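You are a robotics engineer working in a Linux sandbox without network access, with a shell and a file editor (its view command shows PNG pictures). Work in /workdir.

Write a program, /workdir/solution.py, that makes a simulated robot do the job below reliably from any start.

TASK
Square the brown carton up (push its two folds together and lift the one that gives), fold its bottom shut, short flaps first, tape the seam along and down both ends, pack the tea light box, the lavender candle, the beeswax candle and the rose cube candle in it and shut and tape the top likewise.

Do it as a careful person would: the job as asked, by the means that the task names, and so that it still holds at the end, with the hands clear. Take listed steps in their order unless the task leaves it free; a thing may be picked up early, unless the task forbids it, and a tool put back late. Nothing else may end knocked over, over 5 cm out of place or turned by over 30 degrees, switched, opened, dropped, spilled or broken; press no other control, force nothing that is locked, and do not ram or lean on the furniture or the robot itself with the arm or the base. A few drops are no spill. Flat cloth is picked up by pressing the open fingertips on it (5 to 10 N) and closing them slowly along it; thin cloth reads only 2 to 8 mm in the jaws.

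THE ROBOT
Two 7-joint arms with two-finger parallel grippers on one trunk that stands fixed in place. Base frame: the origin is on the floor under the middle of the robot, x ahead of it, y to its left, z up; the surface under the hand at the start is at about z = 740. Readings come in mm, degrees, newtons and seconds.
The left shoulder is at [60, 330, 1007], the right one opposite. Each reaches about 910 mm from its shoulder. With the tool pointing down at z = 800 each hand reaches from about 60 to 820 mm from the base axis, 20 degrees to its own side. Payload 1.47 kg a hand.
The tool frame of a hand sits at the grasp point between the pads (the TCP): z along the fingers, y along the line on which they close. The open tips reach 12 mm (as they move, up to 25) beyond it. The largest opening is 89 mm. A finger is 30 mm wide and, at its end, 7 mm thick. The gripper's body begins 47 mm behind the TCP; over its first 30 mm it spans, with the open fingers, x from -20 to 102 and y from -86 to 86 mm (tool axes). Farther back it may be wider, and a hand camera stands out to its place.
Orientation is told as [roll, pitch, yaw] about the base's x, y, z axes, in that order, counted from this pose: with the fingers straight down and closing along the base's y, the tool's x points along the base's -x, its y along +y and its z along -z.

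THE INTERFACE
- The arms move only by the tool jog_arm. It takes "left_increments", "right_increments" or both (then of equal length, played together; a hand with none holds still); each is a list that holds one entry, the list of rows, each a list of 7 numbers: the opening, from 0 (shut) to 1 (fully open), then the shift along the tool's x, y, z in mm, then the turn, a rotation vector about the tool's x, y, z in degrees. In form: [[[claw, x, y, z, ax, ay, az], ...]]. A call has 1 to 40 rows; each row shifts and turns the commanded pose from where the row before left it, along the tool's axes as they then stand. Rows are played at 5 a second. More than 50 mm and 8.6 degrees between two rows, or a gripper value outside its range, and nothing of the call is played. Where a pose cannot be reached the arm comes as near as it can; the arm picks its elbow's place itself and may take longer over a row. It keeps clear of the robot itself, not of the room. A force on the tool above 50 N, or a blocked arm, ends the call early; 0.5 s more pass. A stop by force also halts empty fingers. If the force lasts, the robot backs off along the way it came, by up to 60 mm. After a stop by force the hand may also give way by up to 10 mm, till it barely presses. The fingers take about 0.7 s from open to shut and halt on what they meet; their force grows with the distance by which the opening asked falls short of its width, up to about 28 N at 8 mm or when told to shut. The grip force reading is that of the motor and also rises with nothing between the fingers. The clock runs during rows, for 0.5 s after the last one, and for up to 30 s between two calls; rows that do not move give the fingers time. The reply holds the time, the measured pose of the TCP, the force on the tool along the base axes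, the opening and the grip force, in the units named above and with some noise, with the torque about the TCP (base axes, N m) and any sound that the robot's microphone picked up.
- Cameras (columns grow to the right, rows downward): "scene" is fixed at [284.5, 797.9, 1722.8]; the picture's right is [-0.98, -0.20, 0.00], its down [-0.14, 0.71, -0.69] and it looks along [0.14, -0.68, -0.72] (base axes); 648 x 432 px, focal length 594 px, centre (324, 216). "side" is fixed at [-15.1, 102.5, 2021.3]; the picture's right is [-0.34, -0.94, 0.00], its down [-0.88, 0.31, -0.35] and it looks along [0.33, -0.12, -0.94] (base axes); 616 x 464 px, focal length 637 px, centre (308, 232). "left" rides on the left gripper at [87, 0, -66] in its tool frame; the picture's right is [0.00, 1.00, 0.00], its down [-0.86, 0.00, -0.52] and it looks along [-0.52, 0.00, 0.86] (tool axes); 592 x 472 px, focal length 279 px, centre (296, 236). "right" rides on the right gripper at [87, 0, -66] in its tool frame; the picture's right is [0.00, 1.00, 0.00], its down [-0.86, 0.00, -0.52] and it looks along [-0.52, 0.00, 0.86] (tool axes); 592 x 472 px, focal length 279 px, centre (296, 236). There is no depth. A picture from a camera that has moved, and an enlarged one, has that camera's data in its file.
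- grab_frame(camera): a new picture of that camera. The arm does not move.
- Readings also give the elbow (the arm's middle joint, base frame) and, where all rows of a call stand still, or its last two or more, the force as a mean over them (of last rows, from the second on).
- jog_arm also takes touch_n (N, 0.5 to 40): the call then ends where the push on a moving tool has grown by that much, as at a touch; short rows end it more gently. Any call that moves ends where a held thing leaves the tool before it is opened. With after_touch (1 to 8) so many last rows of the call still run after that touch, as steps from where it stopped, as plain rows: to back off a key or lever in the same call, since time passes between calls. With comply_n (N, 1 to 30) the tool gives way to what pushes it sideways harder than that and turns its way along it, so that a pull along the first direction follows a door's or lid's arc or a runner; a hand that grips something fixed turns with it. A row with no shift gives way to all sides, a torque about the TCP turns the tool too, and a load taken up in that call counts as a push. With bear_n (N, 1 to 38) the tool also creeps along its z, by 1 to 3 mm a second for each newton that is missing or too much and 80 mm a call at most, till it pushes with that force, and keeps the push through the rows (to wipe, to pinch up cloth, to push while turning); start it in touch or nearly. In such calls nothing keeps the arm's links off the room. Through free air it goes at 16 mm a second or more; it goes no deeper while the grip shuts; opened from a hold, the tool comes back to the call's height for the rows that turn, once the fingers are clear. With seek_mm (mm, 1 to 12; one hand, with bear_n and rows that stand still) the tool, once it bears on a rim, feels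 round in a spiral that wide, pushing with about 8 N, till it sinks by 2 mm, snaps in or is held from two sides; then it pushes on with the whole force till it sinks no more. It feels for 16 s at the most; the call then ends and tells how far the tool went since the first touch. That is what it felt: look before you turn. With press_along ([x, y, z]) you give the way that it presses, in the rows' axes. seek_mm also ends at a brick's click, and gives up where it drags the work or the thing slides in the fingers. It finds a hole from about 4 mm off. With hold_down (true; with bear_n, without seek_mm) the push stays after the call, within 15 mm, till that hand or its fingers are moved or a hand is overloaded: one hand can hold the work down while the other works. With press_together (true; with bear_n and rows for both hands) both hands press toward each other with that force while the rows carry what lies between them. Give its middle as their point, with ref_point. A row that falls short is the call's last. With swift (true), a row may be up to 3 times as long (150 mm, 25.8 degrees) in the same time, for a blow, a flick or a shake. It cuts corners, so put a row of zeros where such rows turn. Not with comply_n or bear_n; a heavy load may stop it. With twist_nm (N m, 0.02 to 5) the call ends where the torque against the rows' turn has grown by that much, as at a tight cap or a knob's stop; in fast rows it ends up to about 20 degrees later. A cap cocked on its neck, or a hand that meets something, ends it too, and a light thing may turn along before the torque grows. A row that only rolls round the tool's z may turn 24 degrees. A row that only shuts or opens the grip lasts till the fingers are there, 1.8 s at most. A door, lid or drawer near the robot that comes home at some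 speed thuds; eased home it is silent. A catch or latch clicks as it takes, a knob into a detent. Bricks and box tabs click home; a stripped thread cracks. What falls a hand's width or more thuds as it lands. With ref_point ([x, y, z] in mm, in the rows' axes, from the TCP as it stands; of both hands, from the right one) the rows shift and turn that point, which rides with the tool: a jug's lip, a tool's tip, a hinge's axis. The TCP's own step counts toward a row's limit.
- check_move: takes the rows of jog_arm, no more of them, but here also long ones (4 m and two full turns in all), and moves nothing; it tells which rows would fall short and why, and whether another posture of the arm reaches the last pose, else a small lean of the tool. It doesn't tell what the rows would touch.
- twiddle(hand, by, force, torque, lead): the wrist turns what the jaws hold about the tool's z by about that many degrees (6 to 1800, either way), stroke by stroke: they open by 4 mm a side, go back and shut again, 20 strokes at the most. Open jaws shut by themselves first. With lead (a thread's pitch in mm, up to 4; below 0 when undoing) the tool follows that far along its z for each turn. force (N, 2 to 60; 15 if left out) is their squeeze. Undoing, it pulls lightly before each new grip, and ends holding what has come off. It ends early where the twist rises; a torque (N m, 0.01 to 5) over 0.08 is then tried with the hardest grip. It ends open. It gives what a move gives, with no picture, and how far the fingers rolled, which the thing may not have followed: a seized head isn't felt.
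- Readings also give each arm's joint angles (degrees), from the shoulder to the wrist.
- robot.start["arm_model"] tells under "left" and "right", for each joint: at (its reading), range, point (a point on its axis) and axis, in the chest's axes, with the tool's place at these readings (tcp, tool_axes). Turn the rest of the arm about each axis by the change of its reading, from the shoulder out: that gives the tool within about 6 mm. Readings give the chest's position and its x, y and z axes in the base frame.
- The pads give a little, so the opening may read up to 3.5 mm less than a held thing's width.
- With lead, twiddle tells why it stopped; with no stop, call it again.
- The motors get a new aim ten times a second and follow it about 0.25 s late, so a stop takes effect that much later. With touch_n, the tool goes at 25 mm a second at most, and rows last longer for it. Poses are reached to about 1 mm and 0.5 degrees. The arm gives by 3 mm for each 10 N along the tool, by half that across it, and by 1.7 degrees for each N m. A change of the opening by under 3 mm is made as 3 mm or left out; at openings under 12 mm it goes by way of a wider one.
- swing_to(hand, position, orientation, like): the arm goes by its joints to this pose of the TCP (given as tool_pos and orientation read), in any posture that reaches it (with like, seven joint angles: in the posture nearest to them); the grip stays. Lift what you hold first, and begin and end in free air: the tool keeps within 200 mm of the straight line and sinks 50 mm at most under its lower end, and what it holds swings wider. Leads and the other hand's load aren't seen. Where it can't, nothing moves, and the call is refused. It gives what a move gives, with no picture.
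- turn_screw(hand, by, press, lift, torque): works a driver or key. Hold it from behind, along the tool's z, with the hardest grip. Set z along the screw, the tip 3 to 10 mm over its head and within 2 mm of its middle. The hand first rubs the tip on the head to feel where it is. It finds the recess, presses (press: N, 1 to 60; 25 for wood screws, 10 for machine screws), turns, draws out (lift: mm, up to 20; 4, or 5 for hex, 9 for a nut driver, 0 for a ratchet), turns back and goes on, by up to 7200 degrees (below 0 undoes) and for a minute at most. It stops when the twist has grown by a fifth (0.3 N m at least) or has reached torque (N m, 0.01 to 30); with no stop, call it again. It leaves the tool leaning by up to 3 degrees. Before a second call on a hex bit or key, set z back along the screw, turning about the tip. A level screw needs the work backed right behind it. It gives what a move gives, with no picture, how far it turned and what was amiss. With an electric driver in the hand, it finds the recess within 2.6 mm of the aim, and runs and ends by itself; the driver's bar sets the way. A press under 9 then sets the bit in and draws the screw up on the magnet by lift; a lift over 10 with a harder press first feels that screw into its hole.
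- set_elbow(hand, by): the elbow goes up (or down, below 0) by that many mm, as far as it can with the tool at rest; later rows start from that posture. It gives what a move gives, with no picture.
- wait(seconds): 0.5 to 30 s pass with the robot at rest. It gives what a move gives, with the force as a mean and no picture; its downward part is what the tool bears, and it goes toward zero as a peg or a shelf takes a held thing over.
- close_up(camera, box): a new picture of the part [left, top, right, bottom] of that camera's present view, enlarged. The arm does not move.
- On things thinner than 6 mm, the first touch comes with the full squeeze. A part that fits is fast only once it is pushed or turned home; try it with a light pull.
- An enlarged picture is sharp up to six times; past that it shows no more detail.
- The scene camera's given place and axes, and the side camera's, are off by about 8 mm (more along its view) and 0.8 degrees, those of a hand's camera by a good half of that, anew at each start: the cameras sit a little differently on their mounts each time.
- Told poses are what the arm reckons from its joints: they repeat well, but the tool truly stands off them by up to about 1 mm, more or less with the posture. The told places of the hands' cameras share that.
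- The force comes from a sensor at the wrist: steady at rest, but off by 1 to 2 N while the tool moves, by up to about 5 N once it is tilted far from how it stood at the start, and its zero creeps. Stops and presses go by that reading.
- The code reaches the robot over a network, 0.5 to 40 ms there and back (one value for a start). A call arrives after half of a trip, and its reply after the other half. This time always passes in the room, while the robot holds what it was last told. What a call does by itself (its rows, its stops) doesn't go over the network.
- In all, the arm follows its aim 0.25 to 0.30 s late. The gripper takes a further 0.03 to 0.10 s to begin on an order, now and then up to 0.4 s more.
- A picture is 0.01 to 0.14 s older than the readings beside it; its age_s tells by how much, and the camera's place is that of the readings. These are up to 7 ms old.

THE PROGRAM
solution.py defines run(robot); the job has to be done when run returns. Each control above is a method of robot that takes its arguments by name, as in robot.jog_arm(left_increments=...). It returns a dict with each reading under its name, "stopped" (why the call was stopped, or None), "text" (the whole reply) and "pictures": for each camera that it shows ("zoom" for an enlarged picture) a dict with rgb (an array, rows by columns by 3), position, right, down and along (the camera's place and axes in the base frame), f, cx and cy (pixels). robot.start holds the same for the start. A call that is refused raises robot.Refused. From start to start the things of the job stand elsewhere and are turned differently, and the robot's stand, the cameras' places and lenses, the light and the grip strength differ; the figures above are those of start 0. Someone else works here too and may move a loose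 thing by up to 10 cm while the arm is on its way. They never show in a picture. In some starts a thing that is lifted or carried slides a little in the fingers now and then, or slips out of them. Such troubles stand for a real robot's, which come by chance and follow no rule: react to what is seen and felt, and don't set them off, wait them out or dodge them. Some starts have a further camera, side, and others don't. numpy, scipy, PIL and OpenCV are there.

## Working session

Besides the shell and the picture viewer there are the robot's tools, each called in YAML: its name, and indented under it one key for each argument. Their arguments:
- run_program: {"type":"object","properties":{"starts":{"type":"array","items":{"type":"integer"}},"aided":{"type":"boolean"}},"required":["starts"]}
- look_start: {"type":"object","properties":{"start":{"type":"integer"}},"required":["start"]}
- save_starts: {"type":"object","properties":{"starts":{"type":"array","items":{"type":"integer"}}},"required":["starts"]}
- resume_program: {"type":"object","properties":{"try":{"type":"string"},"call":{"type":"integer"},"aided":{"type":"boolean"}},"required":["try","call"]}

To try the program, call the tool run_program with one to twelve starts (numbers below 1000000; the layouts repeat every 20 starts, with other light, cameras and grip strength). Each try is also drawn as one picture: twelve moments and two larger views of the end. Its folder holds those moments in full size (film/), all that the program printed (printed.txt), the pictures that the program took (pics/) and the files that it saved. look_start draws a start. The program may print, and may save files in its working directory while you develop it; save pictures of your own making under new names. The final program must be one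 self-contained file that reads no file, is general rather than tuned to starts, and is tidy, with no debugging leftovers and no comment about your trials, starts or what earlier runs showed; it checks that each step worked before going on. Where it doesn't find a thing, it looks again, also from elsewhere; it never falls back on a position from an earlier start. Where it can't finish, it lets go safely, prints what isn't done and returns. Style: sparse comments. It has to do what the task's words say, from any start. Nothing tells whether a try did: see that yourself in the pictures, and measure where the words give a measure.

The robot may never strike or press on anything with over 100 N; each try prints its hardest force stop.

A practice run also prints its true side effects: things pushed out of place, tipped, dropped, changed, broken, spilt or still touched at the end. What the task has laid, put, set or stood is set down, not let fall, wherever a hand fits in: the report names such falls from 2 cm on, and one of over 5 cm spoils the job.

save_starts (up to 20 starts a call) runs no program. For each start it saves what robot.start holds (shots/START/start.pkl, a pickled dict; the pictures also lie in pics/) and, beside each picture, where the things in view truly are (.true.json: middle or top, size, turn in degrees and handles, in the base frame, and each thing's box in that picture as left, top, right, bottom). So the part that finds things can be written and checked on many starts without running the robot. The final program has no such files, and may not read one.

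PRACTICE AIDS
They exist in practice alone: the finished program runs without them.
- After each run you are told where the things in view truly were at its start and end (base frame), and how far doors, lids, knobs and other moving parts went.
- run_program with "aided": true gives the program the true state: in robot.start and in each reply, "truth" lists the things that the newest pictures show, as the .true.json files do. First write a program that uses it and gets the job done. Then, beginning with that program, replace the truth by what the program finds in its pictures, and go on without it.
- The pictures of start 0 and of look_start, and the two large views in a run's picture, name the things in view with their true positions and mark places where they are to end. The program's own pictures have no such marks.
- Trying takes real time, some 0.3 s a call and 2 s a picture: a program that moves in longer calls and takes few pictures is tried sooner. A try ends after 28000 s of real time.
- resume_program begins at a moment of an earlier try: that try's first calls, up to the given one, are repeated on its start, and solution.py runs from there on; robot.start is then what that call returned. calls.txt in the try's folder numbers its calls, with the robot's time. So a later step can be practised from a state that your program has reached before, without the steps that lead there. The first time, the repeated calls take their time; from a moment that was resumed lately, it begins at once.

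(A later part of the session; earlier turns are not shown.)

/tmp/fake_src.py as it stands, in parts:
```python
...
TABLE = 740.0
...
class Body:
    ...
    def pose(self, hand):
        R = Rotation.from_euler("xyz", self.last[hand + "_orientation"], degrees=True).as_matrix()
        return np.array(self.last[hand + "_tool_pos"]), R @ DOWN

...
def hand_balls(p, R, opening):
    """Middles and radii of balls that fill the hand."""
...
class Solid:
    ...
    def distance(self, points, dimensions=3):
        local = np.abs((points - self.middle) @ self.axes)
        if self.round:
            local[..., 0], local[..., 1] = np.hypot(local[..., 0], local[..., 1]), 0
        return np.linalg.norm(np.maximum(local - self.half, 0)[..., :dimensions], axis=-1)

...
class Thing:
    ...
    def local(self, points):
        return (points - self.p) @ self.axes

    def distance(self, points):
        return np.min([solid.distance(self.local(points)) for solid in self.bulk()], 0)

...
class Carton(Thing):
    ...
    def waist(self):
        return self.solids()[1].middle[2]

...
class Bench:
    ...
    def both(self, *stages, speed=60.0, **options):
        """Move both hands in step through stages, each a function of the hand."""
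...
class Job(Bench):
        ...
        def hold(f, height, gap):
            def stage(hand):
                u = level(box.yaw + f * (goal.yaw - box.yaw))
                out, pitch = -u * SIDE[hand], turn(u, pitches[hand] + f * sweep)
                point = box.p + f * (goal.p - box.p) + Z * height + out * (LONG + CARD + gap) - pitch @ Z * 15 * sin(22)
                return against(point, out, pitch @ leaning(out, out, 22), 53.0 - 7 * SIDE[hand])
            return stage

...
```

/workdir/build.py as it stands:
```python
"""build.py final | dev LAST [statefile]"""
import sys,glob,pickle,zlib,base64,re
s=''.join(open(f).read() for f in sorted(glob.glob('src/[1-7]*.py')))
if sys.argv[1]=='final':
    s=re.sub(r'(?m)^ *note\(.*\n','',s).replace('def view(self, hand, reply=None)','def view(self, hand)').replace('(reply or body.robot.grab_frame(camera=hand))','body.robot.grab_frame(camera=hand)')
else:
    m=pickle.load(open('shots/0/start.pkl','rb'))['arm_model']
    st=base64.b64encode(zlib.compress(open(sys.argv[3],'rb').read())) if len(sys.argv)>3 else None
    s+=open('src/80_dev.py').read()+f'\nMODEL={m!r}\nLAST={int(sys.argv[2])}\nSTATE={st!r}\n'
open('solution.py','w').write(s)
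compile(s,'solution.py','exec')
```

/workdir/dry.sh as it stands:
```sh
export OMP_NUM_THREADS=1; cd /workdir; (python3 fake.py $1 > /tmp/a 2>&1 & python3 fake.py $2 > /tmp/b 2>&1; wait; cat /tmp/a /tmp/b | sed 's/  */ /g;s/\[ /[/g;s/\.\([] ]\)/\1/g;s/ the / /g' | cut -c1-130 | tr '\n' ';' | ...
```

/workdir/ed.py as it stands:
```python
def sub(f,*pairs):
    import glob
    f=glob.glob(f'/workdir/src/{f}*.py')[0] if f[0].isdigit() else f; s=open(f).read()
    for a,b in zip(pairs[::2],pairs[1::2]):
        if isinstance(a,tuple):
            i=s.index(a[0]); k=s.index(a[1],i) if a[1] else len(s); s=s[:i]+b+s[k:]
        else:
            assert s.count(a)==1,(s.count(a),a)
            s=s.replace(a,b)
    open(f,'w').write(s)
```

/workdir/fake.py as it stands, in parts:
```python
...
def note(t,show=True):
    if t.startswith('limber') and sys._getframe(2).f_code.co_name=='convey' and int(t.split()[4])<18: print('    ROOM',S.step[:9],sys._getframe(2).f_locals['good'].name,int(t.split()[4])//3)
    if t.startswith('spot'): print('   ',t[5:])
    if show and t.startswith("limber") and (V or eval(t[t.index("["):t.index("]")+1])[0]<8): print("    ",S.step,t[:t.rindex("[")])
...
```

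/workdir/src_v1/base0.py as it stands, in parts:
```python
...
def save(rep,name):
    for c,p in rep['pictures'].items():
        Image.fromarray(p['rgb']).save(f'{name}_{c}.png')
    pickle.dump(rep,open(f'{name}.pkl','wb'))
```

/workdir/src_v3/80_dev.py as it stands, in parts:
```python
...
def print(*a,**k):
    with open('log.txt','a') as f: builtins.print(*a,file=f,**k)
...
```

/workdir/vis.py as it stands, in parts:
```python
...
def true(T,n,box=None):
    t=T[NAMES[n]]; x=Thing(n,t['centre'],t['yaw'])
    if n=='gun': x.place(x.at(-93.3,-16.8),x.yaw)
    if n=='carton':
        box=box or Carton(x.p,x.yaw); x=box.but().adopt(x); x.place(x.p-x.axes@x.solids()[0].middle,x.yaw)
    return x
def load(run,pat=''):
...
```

View /workdir/runs/060_start1010/film.png

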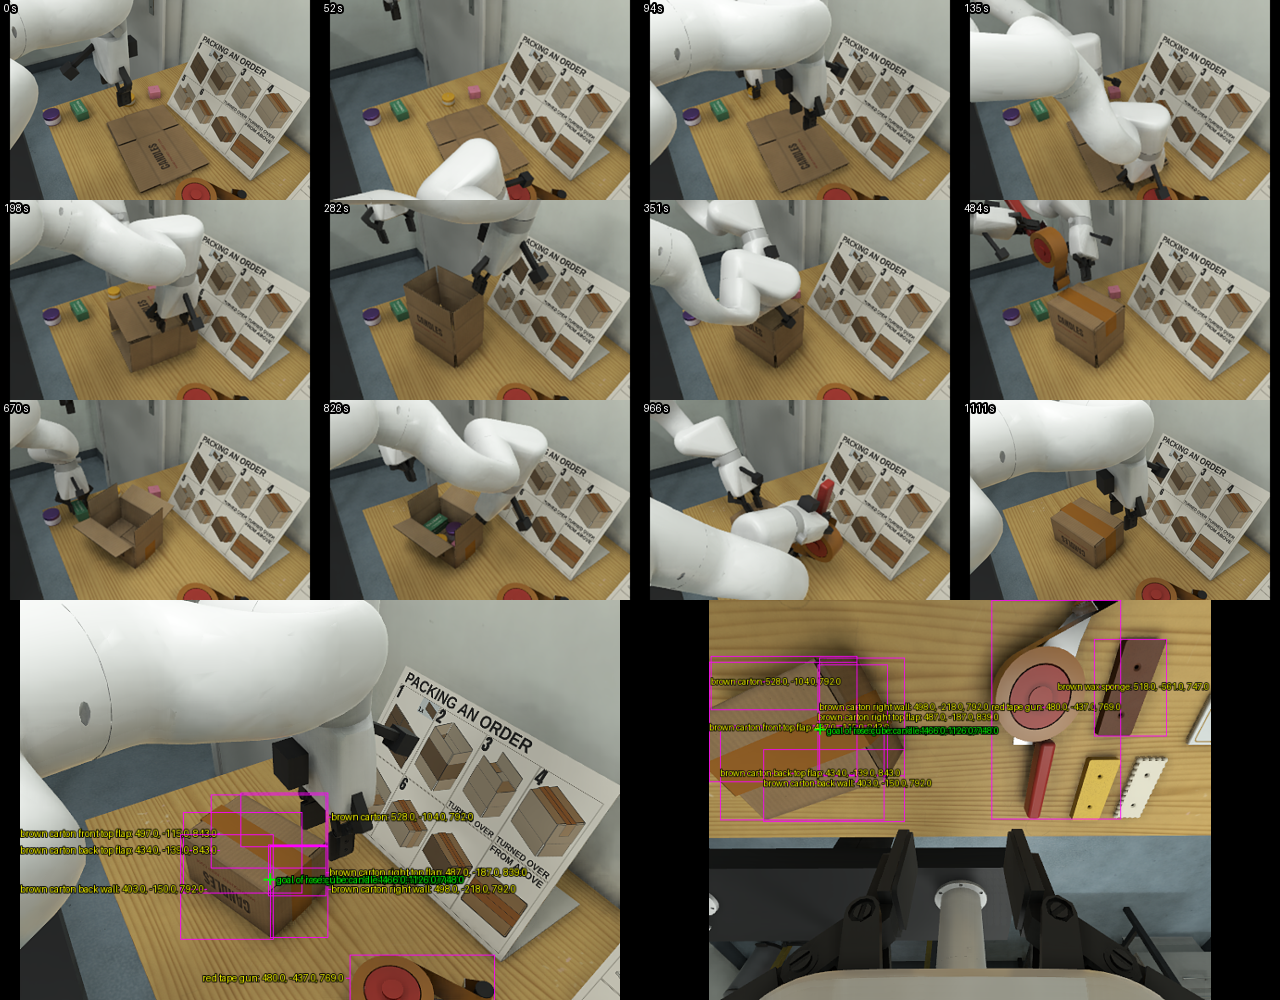

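```bash
cd /workdir; python3 - <<'E'
from PIL import Image
fs=['runs/060_start1010/film/00_0s.png','runs/060_start1010/film/07_484s.png','runs/060_start1010/film/11_1111s.png']
ims=[Image.open(f).convert('RGB') for f in fs]
print([i.size for i in ims])
w,h=ims[0].size
M=Image.new('RGB',(1500,560))
for k,i in enumerate(ims):
    c=i.crop((int(w*.28),int(h*.38),int(w*.68),h)).resize((500,560),Image.LANCZOS)
    M.paste(c,(500*k,0))
M.save('v/print_check.png')
import json,glob
f=sorted(glob.glob('shots/10/pics/*.true.json')+glob.glob('shots/10/*.true.json'))
seen=set()
for g in f:
    d=json.load(open(g))
    L=d if isinstance(d,list) else d.get('things',d)
    for t in (L if isinstance(L,list) else [dict(name=k,**v) for k,v in L.items()]):
        n=t.get('name')
        if 'carton' in n and n not in seen:
            seen.add(n); print({k:v for k,v in t.items() if k!='box'})
E
```

```text
[(640, 400), (640, 400), (640, 400)]
{'name': 'brown carton', 'centre': [540.0, -111.0, 742.0], 'size': [190.0, 101.0, 4.0], 'yaw': -95.0, 'tilt': 0, 'foot_top_z': [740.0, 743.0]}
{'name': 'brown carton inside', 'top': [496.0, -107.0, 808.0], 'size': [178.0, 118.0], 'yaw': -95.0}
{'name': 'brown carton back bottom flap', 'centre': [446.0, -233.0, 750.0], 'handles': [[419.0, -262.0, 750.0]], 'moves': 'turns', 'axis': [-0.08, -1.0, 0.0], 'pivot': [479.0, -236.0, 750.0], 'now': 0.0, 'shut_open': [90.0, 0.0]}
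{'name': 'brown carton front bottom flap', 'centre': [457.0, -104.0, 742.0], 'handles': [[435.0, -71.0, 742.0]], 'moves': 'turns', 'axis': [0.08, 1.0, 0.0], 'pivot': [490.0, -107.0, 742.0], 'now': 0.0, 'shut_open': [90.0, 0.0]}
{'name': 'brown carton left bottom flap', 'centre': [463.0, -74.0, 748.0], 'handles': [[437.0, -93.0, 749.0]], 'moves': 'turns', 'axis': [-0.08, -1.0, 0.03], 'pivot': [496.0, -77.0, 748.0], 'now': 0.0, 'shut_open': [90.0, 0.0]}
{'name': 'brown carton back wall', 'centre': [529.0, -240.0, 750.0], 'moves': 'turns', 'axis': [-1.0, 0.08, 0.0], 'pivot': [522.0, -335.0, 748.0], 'now': 178.0, 'shut_open': [90.0, 0.0]}
{'name': 'brown carton left wall', 'centre': [543.0, -81.0, 748.0], 'moves': 'turns', 'axis': [-1.0, 0.08, 0.0], 'pivot': [537.0, -146.0, 748.0], 'now': 2.0, 'shut_open': [90.0, 0.0]}
{'name': 'brown carton back top flap', 'centre': [613.0, -247.0, 750.0], 'handles': [[638.0, -249.0, 750.0]], 'moves': 'turns', 'axis': [0.08, 1.0, 0.0], 'pivot': [580.0, -244.0, 750.0], 'now': 0.0, 'shut_open': [90.0, 0.0]}
{'name': 'brown carton front top flap', 'centre': [624.0, -118.0, 742.0], 'handles': [[648.0, -120.0, 742.0]], 'moves': 'turns', 'axis': [-0.08, -1.0, 0.0], 'pivot': [591.0, -115.0, 742.0], 'now': 0.0, 'shut_open': [90.0, 0.0]}
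{'name': 'brown carton left top flap', 'centre': [622.0, -87.0, 748.0], 'handles': [[647.0, -89.0, 748.0]], 'moves': 'turns', 'axis': [0.08, 1.0, -0.03], 'pivot': [589.0, -85.0, 748.0], 'now': 0.0, 'shut_open': [90.0, 0.0]}
{'name': 'carton leaflet', 'centre': [787.0, -235.0, 873.0], 'size': [420.0, 193.0, 265.0], 'yaw': -86.0, 'tilt': 0, 'foot_top_z': [740.0, 1005.0]}
```

View /workdir/v/print_check.png

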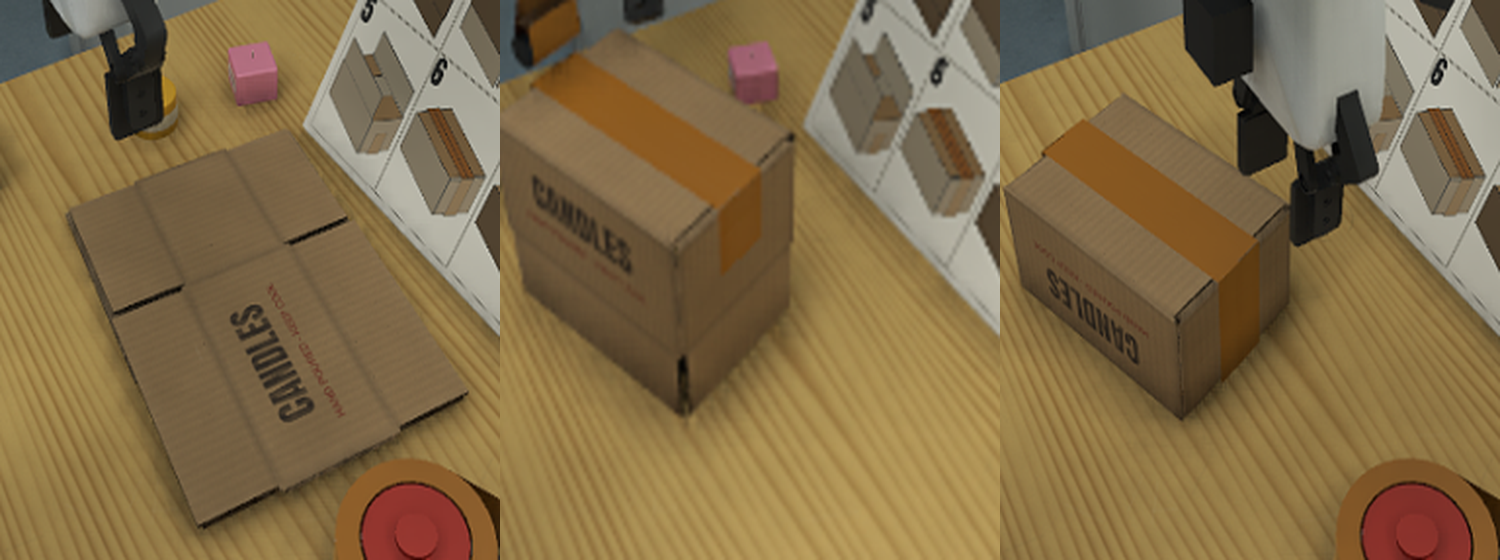

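```bash
cd /workdir && rm -rf src_v4 && cp -r src src_v4 && cat fake.py && cat src/20_things.py
```

```text
"""Offline dry run: kinematics only."""
import sys,glob,pickle,json,time,builtins
src=''.join(open(f).read() for f in sorted(glob.glob('/workdir/src/[1-7]*.py')))
src=src.replace('beside(-5, *rises)','beside(-2, *rises)').replace('-12, 12)','0, 0)')
open('/tmp/fake_src.py','w').write(src); exec(compile(src,'/tmp/fake_src.py','exec'))
np.set_printoptions(precision=0,suppress=True,linewidth=200)
V=len(sys.argv)<3
def note(t,show=True):
    if t.startswith('limber') and sys._getframe(2).f_code.co_name=='convey' and int(t.split()[4])<18: print('    ROOM',S.step[:9],sys._getframe(2).f_locals['good'].name,int(t.split()[4])//3)
    if t.startswith('spot'): print('   ',t[5:])
    if show and t.startswith("limber") and (V or eval(t[t.index("["):t.index("]")+1])[0]<8): print("    ",S.step,t[:t.rindex("[")])
def error(x): return ''
def state(x=0): return ''
def gun_true(j): return ''
NAMES={'tea':'tea light box','lavender':'lavender candle','beeswax':'beeswax candle','rose':'rose cube candle','gun':'red tape gun','carton':'brown carton'}
class S: step=''; m={}; w={}
def low(k,v):
    if v<S.m.get(k,1e9): S.m[k]=v; S.w[k]=([f.name for f in __import__('traceback').extract_stack() if hasattr(Job,f.name) or f.name=='glide'],dict(S.r.q))
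class Fake:
    class Refused(Exception): pass
    def __init__(s,n):
        s.start=pickle.load(open(f'shots/{n}/start.pkl','rb')); s.t=0; ch=np.array(s.start['chest position'])
        s.c={h:Chain(s.start['arm_model'][h],ch) for h in HANDS}; s.q={h:np.array(s.start[h+'_joint angles']) for h in HANDS}
        s.o={h:89. for h in HANDS}; s.aim={h:s.fk(h) for h in HANDS}; s.start.update(s.reply()); s.j=None
    def fk(s,h): p,R=s.c[h].forward(s.q[h][None])[:2]; return p[0],R[0]
    def reply(s):
        r=dict(time=s.t,stopped=None)
        for h in HANDS:
            p,R=s.fk(h); r.update({h+'_tool_pos':p,h+'_orientation':Rotation.from_matrix(R@DOWN).as_euler('xyz',degrees=True),h+'_wrist_force':np.zeros(3),h+'_opening':s.o[h],h+'_gripper_force':20,h+'_joint angles':s.q[h]})
        return r
    def watch(s):
        L=[]
        for h in HANDS:
            p,R,J,_=s.c[h].forward(s.q[h][None]); B,r=hand_balls(p[0],R[0],s.o[h]); A=np.vstack([np.linspace(J[0,1],J[0,3],5),np.linspace(J[0,3],J[0,5],7)])
            L.append((np.vstack([B,A]),np.r_[r,np.full(12,50)])); B,r=L[-1]
            lf=s.leaf.distance(B)-r; low('leaf',lf.min())
            if s.j and s.j.table:
                if 'grasp' in [f.name for f in __import__('traceback').extract_stack()]: low('box',(s.j.box.distance(B)-r).min())
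                for t in s.j.loose.values():
                    if t is not s.j.taken and t is not getattr(s.j,'target',0): low('thing',(t.distance(B)-r).min())
        low('arms',(cdist(L[0][0],L[1][0])-L[0][1][:,None]-L[1][1]).min())
    def jog_arm(s,**k):
        n=max(len(v[0]) for a,v in k.items() if a.endswith('increments'))
        for i in range(n):
            for h in HANDS:
                if h+'_increments' in k:
                    row=np.array(k[h+'_increments'][0][i]); p,R=s.aim[h]
                    assert np.linalg.norm(row[1:4])<=50 and np.linalg.norm(row[4:])<=8.6,row
                    s.aim[h]=p+R@row[1:4],R@from_rotvec(row[4:]); s.o[h]=row[0]*SPAN
                    if getattr(s,'w',None) and s.w[0]==h: s.o[h]=max(s.o[h],s.w[1])
                    if np.abs(row[1:]).max()>1e-6:
                        Q,pl=s.c[h].solve(*s.aim[h],s.q[h][None],3); dq=np.abs(Q[0]-s.q[h]).max(); s.q[h]=Q[0]; low(h,pl[0])
                        if V and pl[0]<0: print('       bad',h,int(pl[0]),s.aim[h][0],Q[0],terms(s.c[h],Q[0]),int(dq),[f.name for f in __import__('traceback').extract_stack()][-7:-4])
            if i%2==0: s.watch()
        s.t+=n/5+.5; return s.reply()
    def wait(s,seconds): s.t+=seconds+.5; return s.reply()
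    def swing_to(s,hand,position,orientation,like):
        q0=s.q[hand]
        for q in np.linspace(q0,like,6): s.q[hand]=q; s.watch()
        s.aim[hand]=s.fk(hand); s.t+=3; return s.reply()
class Dry(Job):
    def survey(s,*things):
        s.scan(SURVEY) if [s.body.unwind(h) for h in HANDS] else 0
        if s.table is None:
            for x in things:
                t=s.T[NAMES[x.name]]; x.place(t['centre'],t['yaw'])
                if x.name=='gun': x.place(x.at(-93.3,-16.8),x.yaw)
                if x.name=='carton': x.place(x.at(65,0),x.yaw)
    def inspect(s,slack=0,lookout=None):
        s.push(*[s.travel(h,*(lookout or s.overlook)(h)).rest(2) for h in HANDS]); s.looked=s.body.last
    def follow(s,t,v,k): return t.but()
    def feel_table(s,h): return 0
    def bear(s,*a): pass
    def check_gun(s): pass
    def grasp(s,hand,thing,pose,width,sq): s.target=thing; s.body.robot.w=hand,width; super().grasp(hand,thing,pose,width,sq)
    def release(s,*a): super().release(*a); s.body.robot.w=None
    def lay(s,toward,force,*marks):
        for m in marks: s.roll(m)
        return vec(*marks[-1])
    def handle(s,goal):
        f=s.body.force; s.body.force=lambda h: -SIDE[h]*s.box.u*9 if sys._getframe(1).f_code.co_name=='squeeze' else f(h)
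        try: super().handle(goal)
        finally: s.body.force=f
def measure_shear(*a): pass
def measure_flaps(box,v,which,*a): return [box.upper_flaps()[k] for k in which]
def bare_seam(*a): return 0
def displaced(*a): return 0
def fit(*a): return 1
Eyes.view=lambda *a:None
def terms(c,q):
    p,R,P,A=c.forward(q[None]); J=np.concatenate([np.cross(A,p[:,None]-P)/300,A],2)[0]; P=P[0]
    t=np.r_[q-c.low,c.high-q,(np.linalg.norm(P[5]-P[1])-222)/2,(P[3,2]-P[1,2]+30)/4,(P[5,2]-TABLE-100)/2,200*np.sqrt(np.linalg.eigvalsh(J.T@J)[0]+1e-4)-20]
    return ([f'J{i}lo' for i in range(1,8)]+[f'J{i}hi' for i in range(1,8)]+['near','elbow','wrist','sing'])[t.argmin()],int(t.min())
_ease=Body.ease
def ease(s,path):
    pl,Q=_ease(s,path)
    if V and pl<8:
        c=s.chain[path.hand]; q=Q[:1]; w=(99,)
        for i,(p,R,_) in enumerate(path.rows):
            q2,x=c.solve(p,R,q,3); x=min(x[0],60-2*np.abs(q2-q).max()); q=q2
            if x<w[0]: w=(int(x),i,len(path.rows),p,R[:,2]*10,q[0],terms(c,q[0]))
        print('      worst',*w)
    return pl,Q
Body.ease=ease
def dry(n):
    maps,T=pickle.load(open(f'lay/{n%20}.pkl','rb'))
    r=S.r=Fake(n); j=r.j=Dry(r); j.T=T; L=T.get('carton leaflet',dict(yaw=0,centre=(3000,0,0))); A=turn(Z,L['yaw'])
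    r.leaf=Solid(vec(*L['centre'])-A[:,1]*28,(420,6,297),A@turn(X,-27))
    def init(s,views,things): s.maps=maps
    Table.__init__=init; print('==',n); t0=time.time()
    for name,step in [('begin',lambda:0)]+j.steps():
        S.step=name; S.m={}; j.target=j.taken=None
        try:
            if j.table is None: j.take_stock()
            j.make_room()
            try: step()
            except OutOfReach: step()
        except Trouble as e: print('    TROUBLE',name,e); break
        if name=='begin': print('    station',j.station.p[:2],'box',j.box.p[:2],j.box.yaw,*((j.bed.p-j.box.p,j.bed.yaw) if j.bed.apart(j.box) else ()))
        bad={k:int(v) for k,v in S.m.items() if V or v<dict(arms=25,leaf=10,thing=3,box=12).get(k,3)}
        if bad: print(f'  {r.t:4.0f} {name}: {bad}',*[S.w['arms']]*(V and 'tape' in name),*[S.w.get('thing',[0])[0]]*bool(V and S.m.get('thing',9)<3))
    print(f'  done {r.t:.0f}s cpu {time.time()-t0:.0f}')
for n in sys.argv[1:]: dry(int(n))


# ---------------------------------------------------------------- things

CARD, LONG, SHORT, DEEP, FLAP = 3.5, 95.0, 65.0, 50.75, 65.3
GOODS = {"tea": (82, 42, 36), "rose": (43, 43, 34), "lavender": (57, 57, 38), "beeswax": (50, 50, 31)}
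PERIOD = {"carton": 180, "gun": 360, "tea": 180, "rose": 90, "lavender": 0, "beeswax": 0}
HUB, ROLLER = vec(130, 27.7, 29), vec(235, -30, 29)
GUN_TILT = 30
GUN_GRIP = vec(48, 0, 29), leaning(X, -X, GUN_TILT)
GUN_BALLS = np.array([(-45, 0, 29, 22), (130, 29, 29, 62), (225, -20, 29, 38)], float)


def hand_balls(p, R, opening):
    """Middles and radii of balls that fill the hand."""
    y, end = opening / 2, tip(opening)
    finger = np.array([(8, y + 3, end - 6, 7), (-8, y + 3, end - 6, 7), (0, y + 6, end - 28, 15),
                       (0, y + 19, end - 58, 15), (0, 41 + 0.7 * y, end - 77, 15), (3, 24, -76, 30), (0, 14, -125, 39)])
    balls = np.vstack([finger, finger * vec(1, -1, 1, 1), (-33, 0, -104, 27), (91, 0, -84, 21), (60, 0, -115, 15),
                       (0, 0, -190, 45), (0, 0, -260, 55)])
    return p + balls[:, :3] @ R.T, balls[:, 3]


class Solid:
    """A cuboid or, if round, a cylinder about its third axis."""

    def __init__(self, middle, size, axes=np.eye(3), round=False):
        self.middle, self.half, self.axes, self.round = vec(*middle), vec(*size) / 2, axes, round
        ring = [level(a) for a in range(0, 360, 15)] if round else [(1, 1, 0), (-1, 1, 0), (-1, -1, 0), (1, -1, 0)]
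        low, high = (self.middle + (ring + side * Z) * self.half @ axes.T for side in (-1, 1))
        self.corners = np.vstack([low, high])
        self.edges = [*zip(low, np.roll(low, 1, 0)), *zip(high, np.roll(high, 1, 0)), *([] if round else zip(low, high))]

    def distance(self, points, dimensions=3):
        local = np.abs((points - self.middle) @ self.axes)
        if self.round:
            local[..., 0], local[..., 1] = np.hypot(local[..., 0], local[..., 1]), 0
        return np.linalg.norm(np.maximum(local - self.half, 0)[..., :dimensions], axis=-1)

    def blocks(self, eye, points):
        faces = np.array([level(a) for a in range(0, 360, 15 if self.round else 90)] + [Z, -Z])
        normals = faces / (self.half - 0.6) @ self.axes.T
        near, far = normals @ (eye - self.middle) - 1, (points - self.middle) @ normals.T - 1
        crossing = near / (near - far + 1e-9)
        return np.where(near > far, crossing, 0).max(1) < np.where(near <= far, crossing, 1).min(1)

    def scatter(self, count, margin):
        points = np.random.default_rng(1).uniform(-1, 1, (count, 3))
        points = points[np.hypot(*points.T[:2]) < (1 if self.round else 2)]
        return self.middle + points * (self.half + margin) @ self.axes.T


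class Thing:
    """Something on the table, made of solids in its own axes u, v, z."""

    def __init__(self, name, p, yaw):
        self.name, self.colour, self.period = name, name, PERIOD[name]
        self.place(p, yaw)

    def place(self, p, yaw):
        self.p, self.yaw, self.axes = vec(p[0], p[1], TABLE), float(yaw), turn(Z, yaw)
        self.u, self.v = self.axes.T[:2]
        return self

    def but(self, **changes):
        other = copy.copy(self)
        vars(other).update(changes)
        return other.place(other.p, other.yaw)

    def adopt(self, other):
        return self.place(other.p, self.yaw + self.twist(other))

    def twist(self, other):
        return wrap(other.yaw - self.yaw, self.period) if self.period else 0.0

    def apart(self, other):
        return np.linalg.norm(other.p - self.p) + abs(self.twist(other)) * (0.5 if self.name in GOODS else 2)

    def solids(self):
        if self.name == "gun":
            return [Solid((7, 0, 29), (128, 20, 26)), Solid(HUB, (108, 108, 48), round=True),
                    Solid(HUB, (75, 75, 49), round=True), Solid(ROLLER, (24, 24, 50), round=True)]
        size = GOODS[self.name]
        return [Solid(Z * size[2] / 2, size, round=not self.period)]

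    def coloured(self):
        """The parts that have the thing's own colour."""
        solids = self.solids()
        return [solids[0], Solid(HUB + Z * 23, (75, 75, 3), round=True)] if self.name == "gun" else solids

    def bulk(self):
        neck = Solid((170, -14, 29), (150, 40, 54), turn(Z, -12))
        return self.solids() + [neck] * (self.name == "gun")

    def at(self, u, v, z=0.0):
        return self.p + self.u * u + self.v * v + Z * z

    def local(self, points):
        return (points - self.p) @ self.axes

    def distance(self, points):
        return np.min([solid.distance(self.local(points)) for solid in self.bulk()], 0)

    def gap(self, points):
        """Level distance of points from the footprint."""
        return np.min([solid.distance(self.local(points), 2) for solid in self.bulk()], 0)

    def zone_gap(self, points, *zones):
        """Level distance of points from rectangles (middle and size) in the thing's axes."""
        return np.min([Solid((u, v, 0), (*size, 0)).distance(self.local(points), 2) for u, v, *size in zones], 0)

    def outline(self):
        points = [np.linspace(a, b, int(np.linalg.norm(b - a) / 20) + 1, endpoint=False)
                  for solid in self.bulk() for a, b in solid.edges[:len(solid.corners) // 2]]
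        return self.p + np.vstack(points) @ self.axes.T


class Carton(Thing):
    """At pitch 0 it lies with its bottom toward -v. Flap angles count inward, long and short flaps in turn."""

    def __init__(self, p, yaw):
        super().__init__("carton", p, yaw)
        self.shear, self.pitch, self.bottom, self.top = 2.0, 0, (0, 0, 0, 0), (0, 0, 0, 0)

    def solids(self):
        return carton_panels(self.shear, self.pitch, self.bottom, self.top)[:-1]

    def bulk(self):
        return carton_panels(self.shear, self.pitch, self.bottom, self.top)[-1:]

    def distance(self, points):
        return np.min([solid.distance(self.local(points)) for solid in self.solids()], 0)

    def contains(self, thing):
        return self.pitch == -270 and (np.abs(self.local(thing.p))[:2] < (LONG, SHORT)).all()

    def waist(self):
        return self.solids()[1].middle[2]

    def rim(self):
        return self.waist() + DEEP

    def height(self):
        return 2 * self.bulk()[0].half[2]

    def upper_end(self):
        return "bottom" if self.pitch == -90 else "top"

    def upper_flaps(self):
        return getattr(self, self.upper_end())


@functools.lru_cache(256)
def carton_panels(shear, pitch, bottom, top):
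    """Four walls, four bottom flaps, four top flaps and the cuboid round them all."""
    slant, pitch, panels = X * cos(shear) + Z * sin(shear), turn(X, pitch), []
    walls = [(-slant * SHORT, X), (X * LONG, slant), (slant * SHORT, -X), (-X * LONG, -slant)]
    for end, angles in ((0, (0, 0, 0, 0)), (-1, bottom), (1, top)):
        for (middle, along), angle, short in zip(walls, angles, (0, 1, 0, 1)):
            out, width, deep = np.cross(Y, along), 2 * (SHORT if short else LONG), DEEP - 4.2 * short
            up = Y * (end or 1) * cos(angle) - out * sin(angle)
            middle = middle + out * CARD / 2 + Y * end * deep + up * abs(end) * FLAP / 2
            size = (width - 8 * short, FLAP, CARD) if end else (width, 2 * deep, CARD)
            panels.append((pitch @ middle, size, pitch @ np.column_stack([along, up, np.cross(along, up)])))
    low, high = (np.array([middle + side * np.abs(axes) @ size / 2 for middle, size, axes in panels]) for side in (-1, 1))
    low, high = low.min(0), high.max(0)
    panels.append(((low + high) / 2, high - low, np.eye(3)))
    return [Solid(middle - Z * low[2], size, axes) for middle, size, axes in panels]
```

```bash
cd /workdir && time sh dry.sh "1 3" "2 6"
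```

```text
== 1; gun [332 -481] -> [350 -520] 0 39; station [465 -155] box [370 -243] -72.0 [0 40 0] -72.0; rose [517 -103] -> [630 60] 0 102; ROOM turn its rose 5; beeswax [540 35] -> [520 90] 0 29; 310 turn its bottom up: {'box': -15}; done 1115s cpu 24;
== 3; gun [353 -408] -> [400 -430] 0 26; tea [454 71] -> [450 130] 0 45; rose [561 22] -> [360 70] 0 103; station [465 -125] box [407 -184] -125.0 [40 60 0] -117.0; 108 begin: {'box': -3}; square carton up limber right [6] 0 0 ; done 1093s cpu 23;
== 2; station [485 -145] box [482 -185] -75.0 [0 40 0] -75.0; 648 pack beeswax: {'box': -13}; done 933s cpu 23;
== 6; gun [311 -492] -> [360 -510] 0 28; lavender [270 39] -> [320 90] 0 51; station [465 -155] box [336 -179] -85.0; rose [506 -78] -> [640 90] 0 113; 598 turn it upright: {'thing': -7}; done 1073s cpu 23;
real	0m48.876s
user	1m27.085s
sys	0m0.554s
```

```bash
cd /workdir && sed 's/^def low(k,v):/def low(k,v):\n    if k in ("box","thing") and v<3 and v<S.m.get(k,1e9)-2: print("      LOW",S.step,k,int(v),[(f.name,f.line[:46]) for f in __import__("traceback").extract_stack() if hasattr(Job,f.name) and f.name not in ("play","drive","push","both")][-1:],{h[0]:(S.r.fk(h)[0],int(S.r.o[h])) for h in HANDS})/' fake.py > /tmp/fake2.py && export OMP_NUM_THREADS=1 && (python3 /tmp/fake2.py 1 3 > /tmp/a 2>&1 & python3 /tmp/fake2.py 2 6 > /tmp/b 2>&1; wait; cat /tmp/a /tmp/b | grep "LOW\|==" | sed 's/array//g;s/  */ /g' | cut -c1-220); grep -n "def over" -A32 src/10_core.py; grep -n "def limber" -A36 src/10_core.py
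```

```text
== 1
 LOW turn its bottom up box 0 [('grasp', 'self.push(body.path(hand).to(p + Z * 40, R, sp')] {'l': (([ 517., -103., 854.]), 61), 'r': (([ 470., -413., 1030.]), 89)}
 LOW turn its bottom up box -15 [('grasp', 'self.push(body.path(hand).to(p + Z * 40, R, sp')] {'l': (([ 517., -103., 821.]), 61), 'r': (([ 470., -413., 1030.]), 89)}
== 3
 LOW begin box 0 [('touch_down', 'touched = self.play(path.to(points[-1] - Z * b')] {'l': (([ 470., 330., 1030.]), 89), 'r': (([ 401., -409., 774.]), 50)}
 LOW begin box -3 [('touch_down', 'touched = self.play(path.to(points[-1] - Z * b')] {'l': (([ 470., 330., 1030.]), 89), 'r': (([ 401., -409., 769.]), 50)}
== 2
 LOW pack the beeswax box -2 [('grasp', 'self.push(body.path(hand).to(p + Z * 40, R, sp')] {'l': (([ 470., 330., 1030.]), 66), 'r': (([655., -39., 820.]), 68)}
 LOW pack the beeswax box -5 [('touch_down', 'touched = self.play(path.to(points[-1] - Z * b')] {'l': (([ 470., 330., 1030.]), 66), 'r': (([655., -39., 815.]), 68)}
 LOW pack the beeswax box -13 [('touch_down', 'touched = self.play(path.to(points[-1] - Z * b')] {'l': (([ 470., 330., 1030.]), 66), 'r': (([655., -39., 805.]), 68)}
== 6
 LOW turn it upright thing 1 [('handle', 'set_down(1, goal.waist(), gap)')] {'l': (([434., -26., 799.]), 46), 'r': (([ 517., -275., 804.]), 60)}
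 LOW turn it upright thing -7 [('handle', 'set_down(1, goal.waist(), gap)')] {'l': (([429., -14., 809.]), 46), 'r': (([ 522., -288., 814.]), 60)}
202:    def over(self, p, R, opening=None, floor=None, speed=220.0):
203-        """Travel no lower than floor(pose), turning the way that keeps the wrist off its stop."""
204-        p0, shoulder = self.p, SHOULDER[self.hand]
205-        (lean0, yaw0), (lean1, yaw1) = lean_and_yaw(self.R), lean_and_yaw(R)
206-        middles = [heading(q - shoulder) + 40 * SIDE[self.hand] for q in (p0, p)]
207-        yaw0, yaw1 = (middle + wrap(yaw - middle) for middle, yaw in zip(middles, (yaw0, yaw1)))
208-        angle = abs(yaw1 - yaw0) + np.linalg.norm(lean1 - lean0)
209-        n = int(max(5 * np.linalg.norm(p - p0) / speed, angle / 8)) + 1
210-        for f in np.linspace(0, 1, n + 1):
211-            q = p0 + f * (p - p0)
212-            axes = from_rotvec(lean0 + f * (lean1 - lean0)) @ tool_axes(-Z, level(yaw0 + f * (yaw1 - yaw0)))
213-            q[2] = max(q[2], floor(q, axes))
214-            self.to(q, axes, opening if f else None, speed)
215-        return self.to(p, speed=speed)
216-
217-    def rest(self, rows, opening=None):
218-        for _ in range(rows):
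219-            self.row(opening=opening)
220-        return self
221-
222-
223-class Body:
224-    """The robot, with the poses last commanded to its hands."""
225-
226-    def __init__(self, robot):
227-        self.robot = robot
228-        self.last, self.heard = robot.start, []
229-        chest = np.array(self.last["chest position"])
230-        self.chain = {h: Chain(self.last["arm_model"][h], chest) for h in HANDS}
231-        self.at_home = {h: self.chain[h].postures(*HOME[h]) for h in HANDS}
232-        self.zero = {h: np.zeros(3) for h in HANDS}
233-        self.aim = {h: self.pose(h) for h in HANDS}
234-        self.grip = {h: min(1.0, self.opening(h) / SPAN) for h in HANDS}
342:    def limber(self, paths, merits=(0,), least=0):
343-        """Of paths with falling merits, choose one that its arm follows well and take the posture for it; returns its index."""
344-        score, best = -np.inf, None
345-        for k, (merit, path) in enumerate(zip(merits, paths)):
346-            if score >= merit + 18:
347-                break
348-            play, postures = self.ease(path)
349-            if play >= least and merit + min(play, 18) > score:
350-                score, best = merit + min(play, 18), (k, path.hand, postures)
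351-        if best is None:
352-            raise OutOfReach("out of the arms' reach")
353-        k, hand, postures = best
354-        note(f"limber {hand} [{int(score - merits[k])}] {k} {int(merits[k])} {postures[0].round()}", score - merits[k] < 14)
355-        self.swing(hand, *HOME[hand], postures)
356-        return k
357-
358-    def unwind(self, hand):
359-        Q = self.at_home[hand]
360-        self.swing(hand, *HOME[hand], Q[np.argsort(np.abs(Q[:, [0, 2, 4]]).max(1))])
```

```bash
cd /workdir && python3 - <<'E'
from ed import sub
sub('30','''        """How near the hand comes to the things on the table."""
        balls, radii = hand_balls(p, R, opening)
''','''        """How near the hand comes to the things on the table on its way down to a pose."""
        balls, radii = hand_balls(p + Z * np.arange(0, 91, 15)[:, None, None], R, opening)
''','0.4 * (balls[:, 2] - TABLE))\n        return np.min(gaps - radii)','0.4 * (balls[..., 2] - TABLE))\n        return np.min(gaps - radii)')
E
grep -n "def room" -A7 src/30_bench.py
python3 - <<'E'
s=open('/tmp/fake2.py').read()
s=s.replace("low('thing',(t.distance(B)-r).min())","d=t.distance(B)-r; (d.min()<0 and print('   HIT',h,t.name,t.p,d.argmin(),B[d.argmin()],r[d.argmin()],s.j.station.local(t.p))); low('thing',d.min())")
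open('/tmp/fake2.py','w').write(s)
E
export OMP_NUM_THREADS=1; (python3 /tmp/fake2.py 1 11 > /tmp/a 2>&1 & python3 /tmp/fake2.py 2 6 > /tmp/b 2>&1; wait; cat /tmp/a /tmp/b | sed 's/array//g;s/  */ /g' | cut -c1-200)
```

```text
36:    def room(self, p, R, opening, but):
37-        """How near the hand comes to the things on the table on its way down to a pose."""
38-        balls, radii = hand_balls(p + Z * np.arange(0, 91, 15)[:, None, None], R, opening)
39-        gaps = [thing.distance(balls) for thing in (self.box, *self.loose.values()) if thing is not but]
40-        gaps.append(self.table.gap("tall", balls) + 0.4 * (balls[..., 2] - TABLE))
41-        return np.min(gaps - radii)
42-
43-    def play(self, *paths, **options):
== 1
 gun [ 332. -481.] -> [ 350. -520.] 0 39
 station [ 465. -155.] box [ 370. -243.] -72.0 [ 0. 40. 0.] -72.0
 rose [ 517. -103.] -> [630. 60.] 0 102
 ROOM turn its rose -4
 LOW turn its bottom up box -1 [('touch_down', 'touched = self.play(path.to(points[-1] - Z * b')] {'l': (([ 517., -103., 786.]), 61), 'r': (([ 470., -413., 1030.]), 89)}
 LOW turn its bottom up box -4 [('touch_down', 'touched = self.play(path.to(points[-1] - Z * b')] {'l': (([ 517., -103., 781.]), 61), 'r': (([ 470., -413., 1030.]), 89)}
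 beeswax [540. 35.] -> [520. 90.] 0 29
 308 turn its bottom up: {'box': -4}
 done 1112s cpu 23
== 11
 gun [ 430. -483.] -> [ 490. -500.] 0 31
 tea [550. 0.] -> [600. 10.] 0 385
 station [ 485. -135.] box [ 500. -233.] -88.0
 tea [600. 10.] -> [ 490. -410.] 0 274
 HIT left rose [492. 81. 740.] 4 [507. 49. 779.] 15.0 [-201. 80. 0.]
 LOW turn it upright thing -7 [('handle', 'set_down(1, goal.waist(), gap)')] {'l': (([449., 6., 809.]), 46), 'r': (([ 542., -268., 814.]), 60)}
 HIT left rose [492. 81. 740.] 4 [505. 55. 789.] 15.0 [-201. 80. 0.]
 587 turn it upright: {'thing': -7}
 done 1056s cpu 23
== 2
 station [ 485. -145.] box [ 482. -185.] -75.0 [ 0. 40. 0.] -75.0
 648 pack the beeswax: {'box': 6}
 done 933s cpu 21
== 6
 gun [ 311. -492.] -> [ 360. -510.] 0 28
 lavender [270. 39.] -> [320. 90.] 0 51
 station [ 465. -155.] box [ 336. -179.] -85.0
 rose [506. -78.] -> [640. 90.] 0 113
 LOW turn it upright thing 1 [('handle', 'set_down(1, goal.waist(), gap)')] {'l': (([434., -26., 799.]), 46), 'r': (([ 517., -275., 804.]), 60)}
 HIT left tea [443. 47. 740.] 4 [487. 29. 779.] 15.0 [-197. 48. 0.]
 LOW turn it upright thing -7 [('handle', 'set_down(1, goal.waist(), gap)')] {'l': (([429., -14., 809.]), 46), 'r': (([ 522., -288., 814.]), 60)}
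 HIT left tea [443. 47. 740.] 4 [485. 35. 789.] 15.0 [-197. 48. 0.]
 598 turn it upright: {'thing': -7}
 done 1073s cpu 22
```

```bash
cd /workdir && python3 - <<'E'
from ed import sub
sub('40','self.both(hold(f, height, 18), hold(f, height + 20, 30))','self.both(hold(f, height, 12), hold(f, height + 40, 30))','hold(1, goal.waist() + 20, 30))','hold(1, goal.waist() + 40, 30))')
E
sh dry.sh "0 1 2 3 4 5 6 7 8 9" "10 11 12 13 14 15 16 17 18 19" | sed 's/ station[^;]*;//'
```

```text
== 0; gun [339 -368] -> [410 -390] 0 37; lavender [266 120] -> [580 180] 0 182; rose [551 45] -> [610 90] 0 170; done 1096s cpu 23;
== 1; gun [332 -481] -> [350 -520] 0 39; rose [517 -103] -> [630 60] 0 102; ROOM turn its rose -4; beeswax [540 35] -> [520 90] 0 29; 308 turn its bottom up: {'box': -4}; done 1113s cpu 24;
== 2; 644 pack beeswax: {'box': 6}; done 929s cpu 20;
== 3; gun [353 -408] -> [400 -430] 0 26; tea [454 71] -> [450 130] 0 45; rose [561 22] -> [360 70] 0 103; 108 begin: {'box': -3}; square carton up limber right [6] 0 0 ; done 1094s cpu 24;
== 4; lavender [429 107] -> [400 120] 0 16; done 973s cpu 21;
== 5; tea [487 -12] -> [670 40] 0 356; ROOM begin tea 3; 53 begin: {'thing': 2}; beeswax [594 -8] -> [640 -460] 0 244; lavender [374 1] -> [340 50] 0 75; ROOM pack tea 2; 666 pack tea: {'thing': 2}; done 1023s cpu 27;
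== 6; gun [311 -492] -> [360 -510] 0 28; lavender [270 39] -> [320 90] 0 51; rose [506 -78] -> [640 90] 0 113; 598 turn it upright: {'thing': 0}; done 1073s cpu 21;
== 7; pack tea limber left [6] 0 18 ; beeswax [763 72] -> [510 110] 0 128; done 946s cpu 22;
== 8; rose [458 12] -> [450 70] 0 29; 139 square carton up: {'left': -50}; tea [599 -99] -> [660 80] 0 213; ROOM turn its tea 5; 237 turn its bottom up: {'box': 5}; done 996s cpu 21;
== 9; tea [446 109] -> [560 120] 0 64; lavender [632 -34] -> [460 130] 0 131; done 1016s cpu 21;
== 10; gun [387 -455] -> [380 -470] 0 36; beeswax [553 54] -> [520 120] 0 37; done 1029s cpu 21;
== 11; gun [430 -483] -> [490 -500] 0 31; tea [550 0] -> [600 10] 0 385; tea [600 10] -> [490 -410] 0 274; 587 turn it upright: {'thing': 2}; done 1057s cpu 21;
== 12; tea [394 127] -> [480 140] 0 130; rose [610 -4] -> [390 110] 0 128; done 996s cpu 22;
== 13; gun [355 -303] -> [420 -340] 0 37; done 1007s cpu 21;
== 14; gun [333 -473] -> [370 -500] 0 23; tea [550 -125] -> [590 80] 0 122; ROOM turn its tea 5; rose [550 -20] -> [400 30] 0 108; 276 turn its bottom up: {'leaf': 9, 'box': 5}; done 1071s cpu 23;
== 15; gun [339 -506] -> [360 -520] 0 13; tea [425 33] -> [410 90] 0 73; rose [598 -143] -> [590 -390] 0 135; ROOM turn its rose 2; beeswax [532 42] -> [600 100] 0 85; lavender [314 24] -> [300 70] 0 24; 357 turn its bottom up: {'box': 3}; done 1138s cpu 26;
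== 16; tea [499 59] -> [510 140] 0 41; 656 pack lavender: {'box': 11}; beeswax [715 -6] -> [490 120] 0 150; 726 pack beeswax: {'box': 8}; 765 pack rose: {'box': 9}; done 1005s cpu 23;
== 17; gun [293 -302] -> [440 -340] 0 134; lavender [260 151] -> [410 230] 0 87; 86 begin: {'box': 7}; tea [573 -32] -> [660 210] 0 129; 279 turn its bottom up: {'leaf': 6}; done 1069s cpu 24;
== 18; gun [340 -512] -> [370 -550] 0 24; tea [323 -23] -> [290 20] 0 63; rose [542 -35] -> [560 -370] 0 177; beeswax [447 11] -> [370 60] 0 116; done 1090s cpu 24;
== 19; gun [350 -394] -> [410 -390] 0 30; lavender [340 121] -> [380 180] 0 37; beeswax [451 120] -> [480 120] 0 14; rose [538 -102] -> [620 70] 0 189; 304 turn its bottom up: {'box': 5}; 810 pack rose: {'box': 8}; done 1084s cpu 23;
```

```bash
cd /workdir && python3 build.py final && cp solution.py old/final_062.py && grep -c "note(\|truth\|pickle" solution.py
```

```text
0
```

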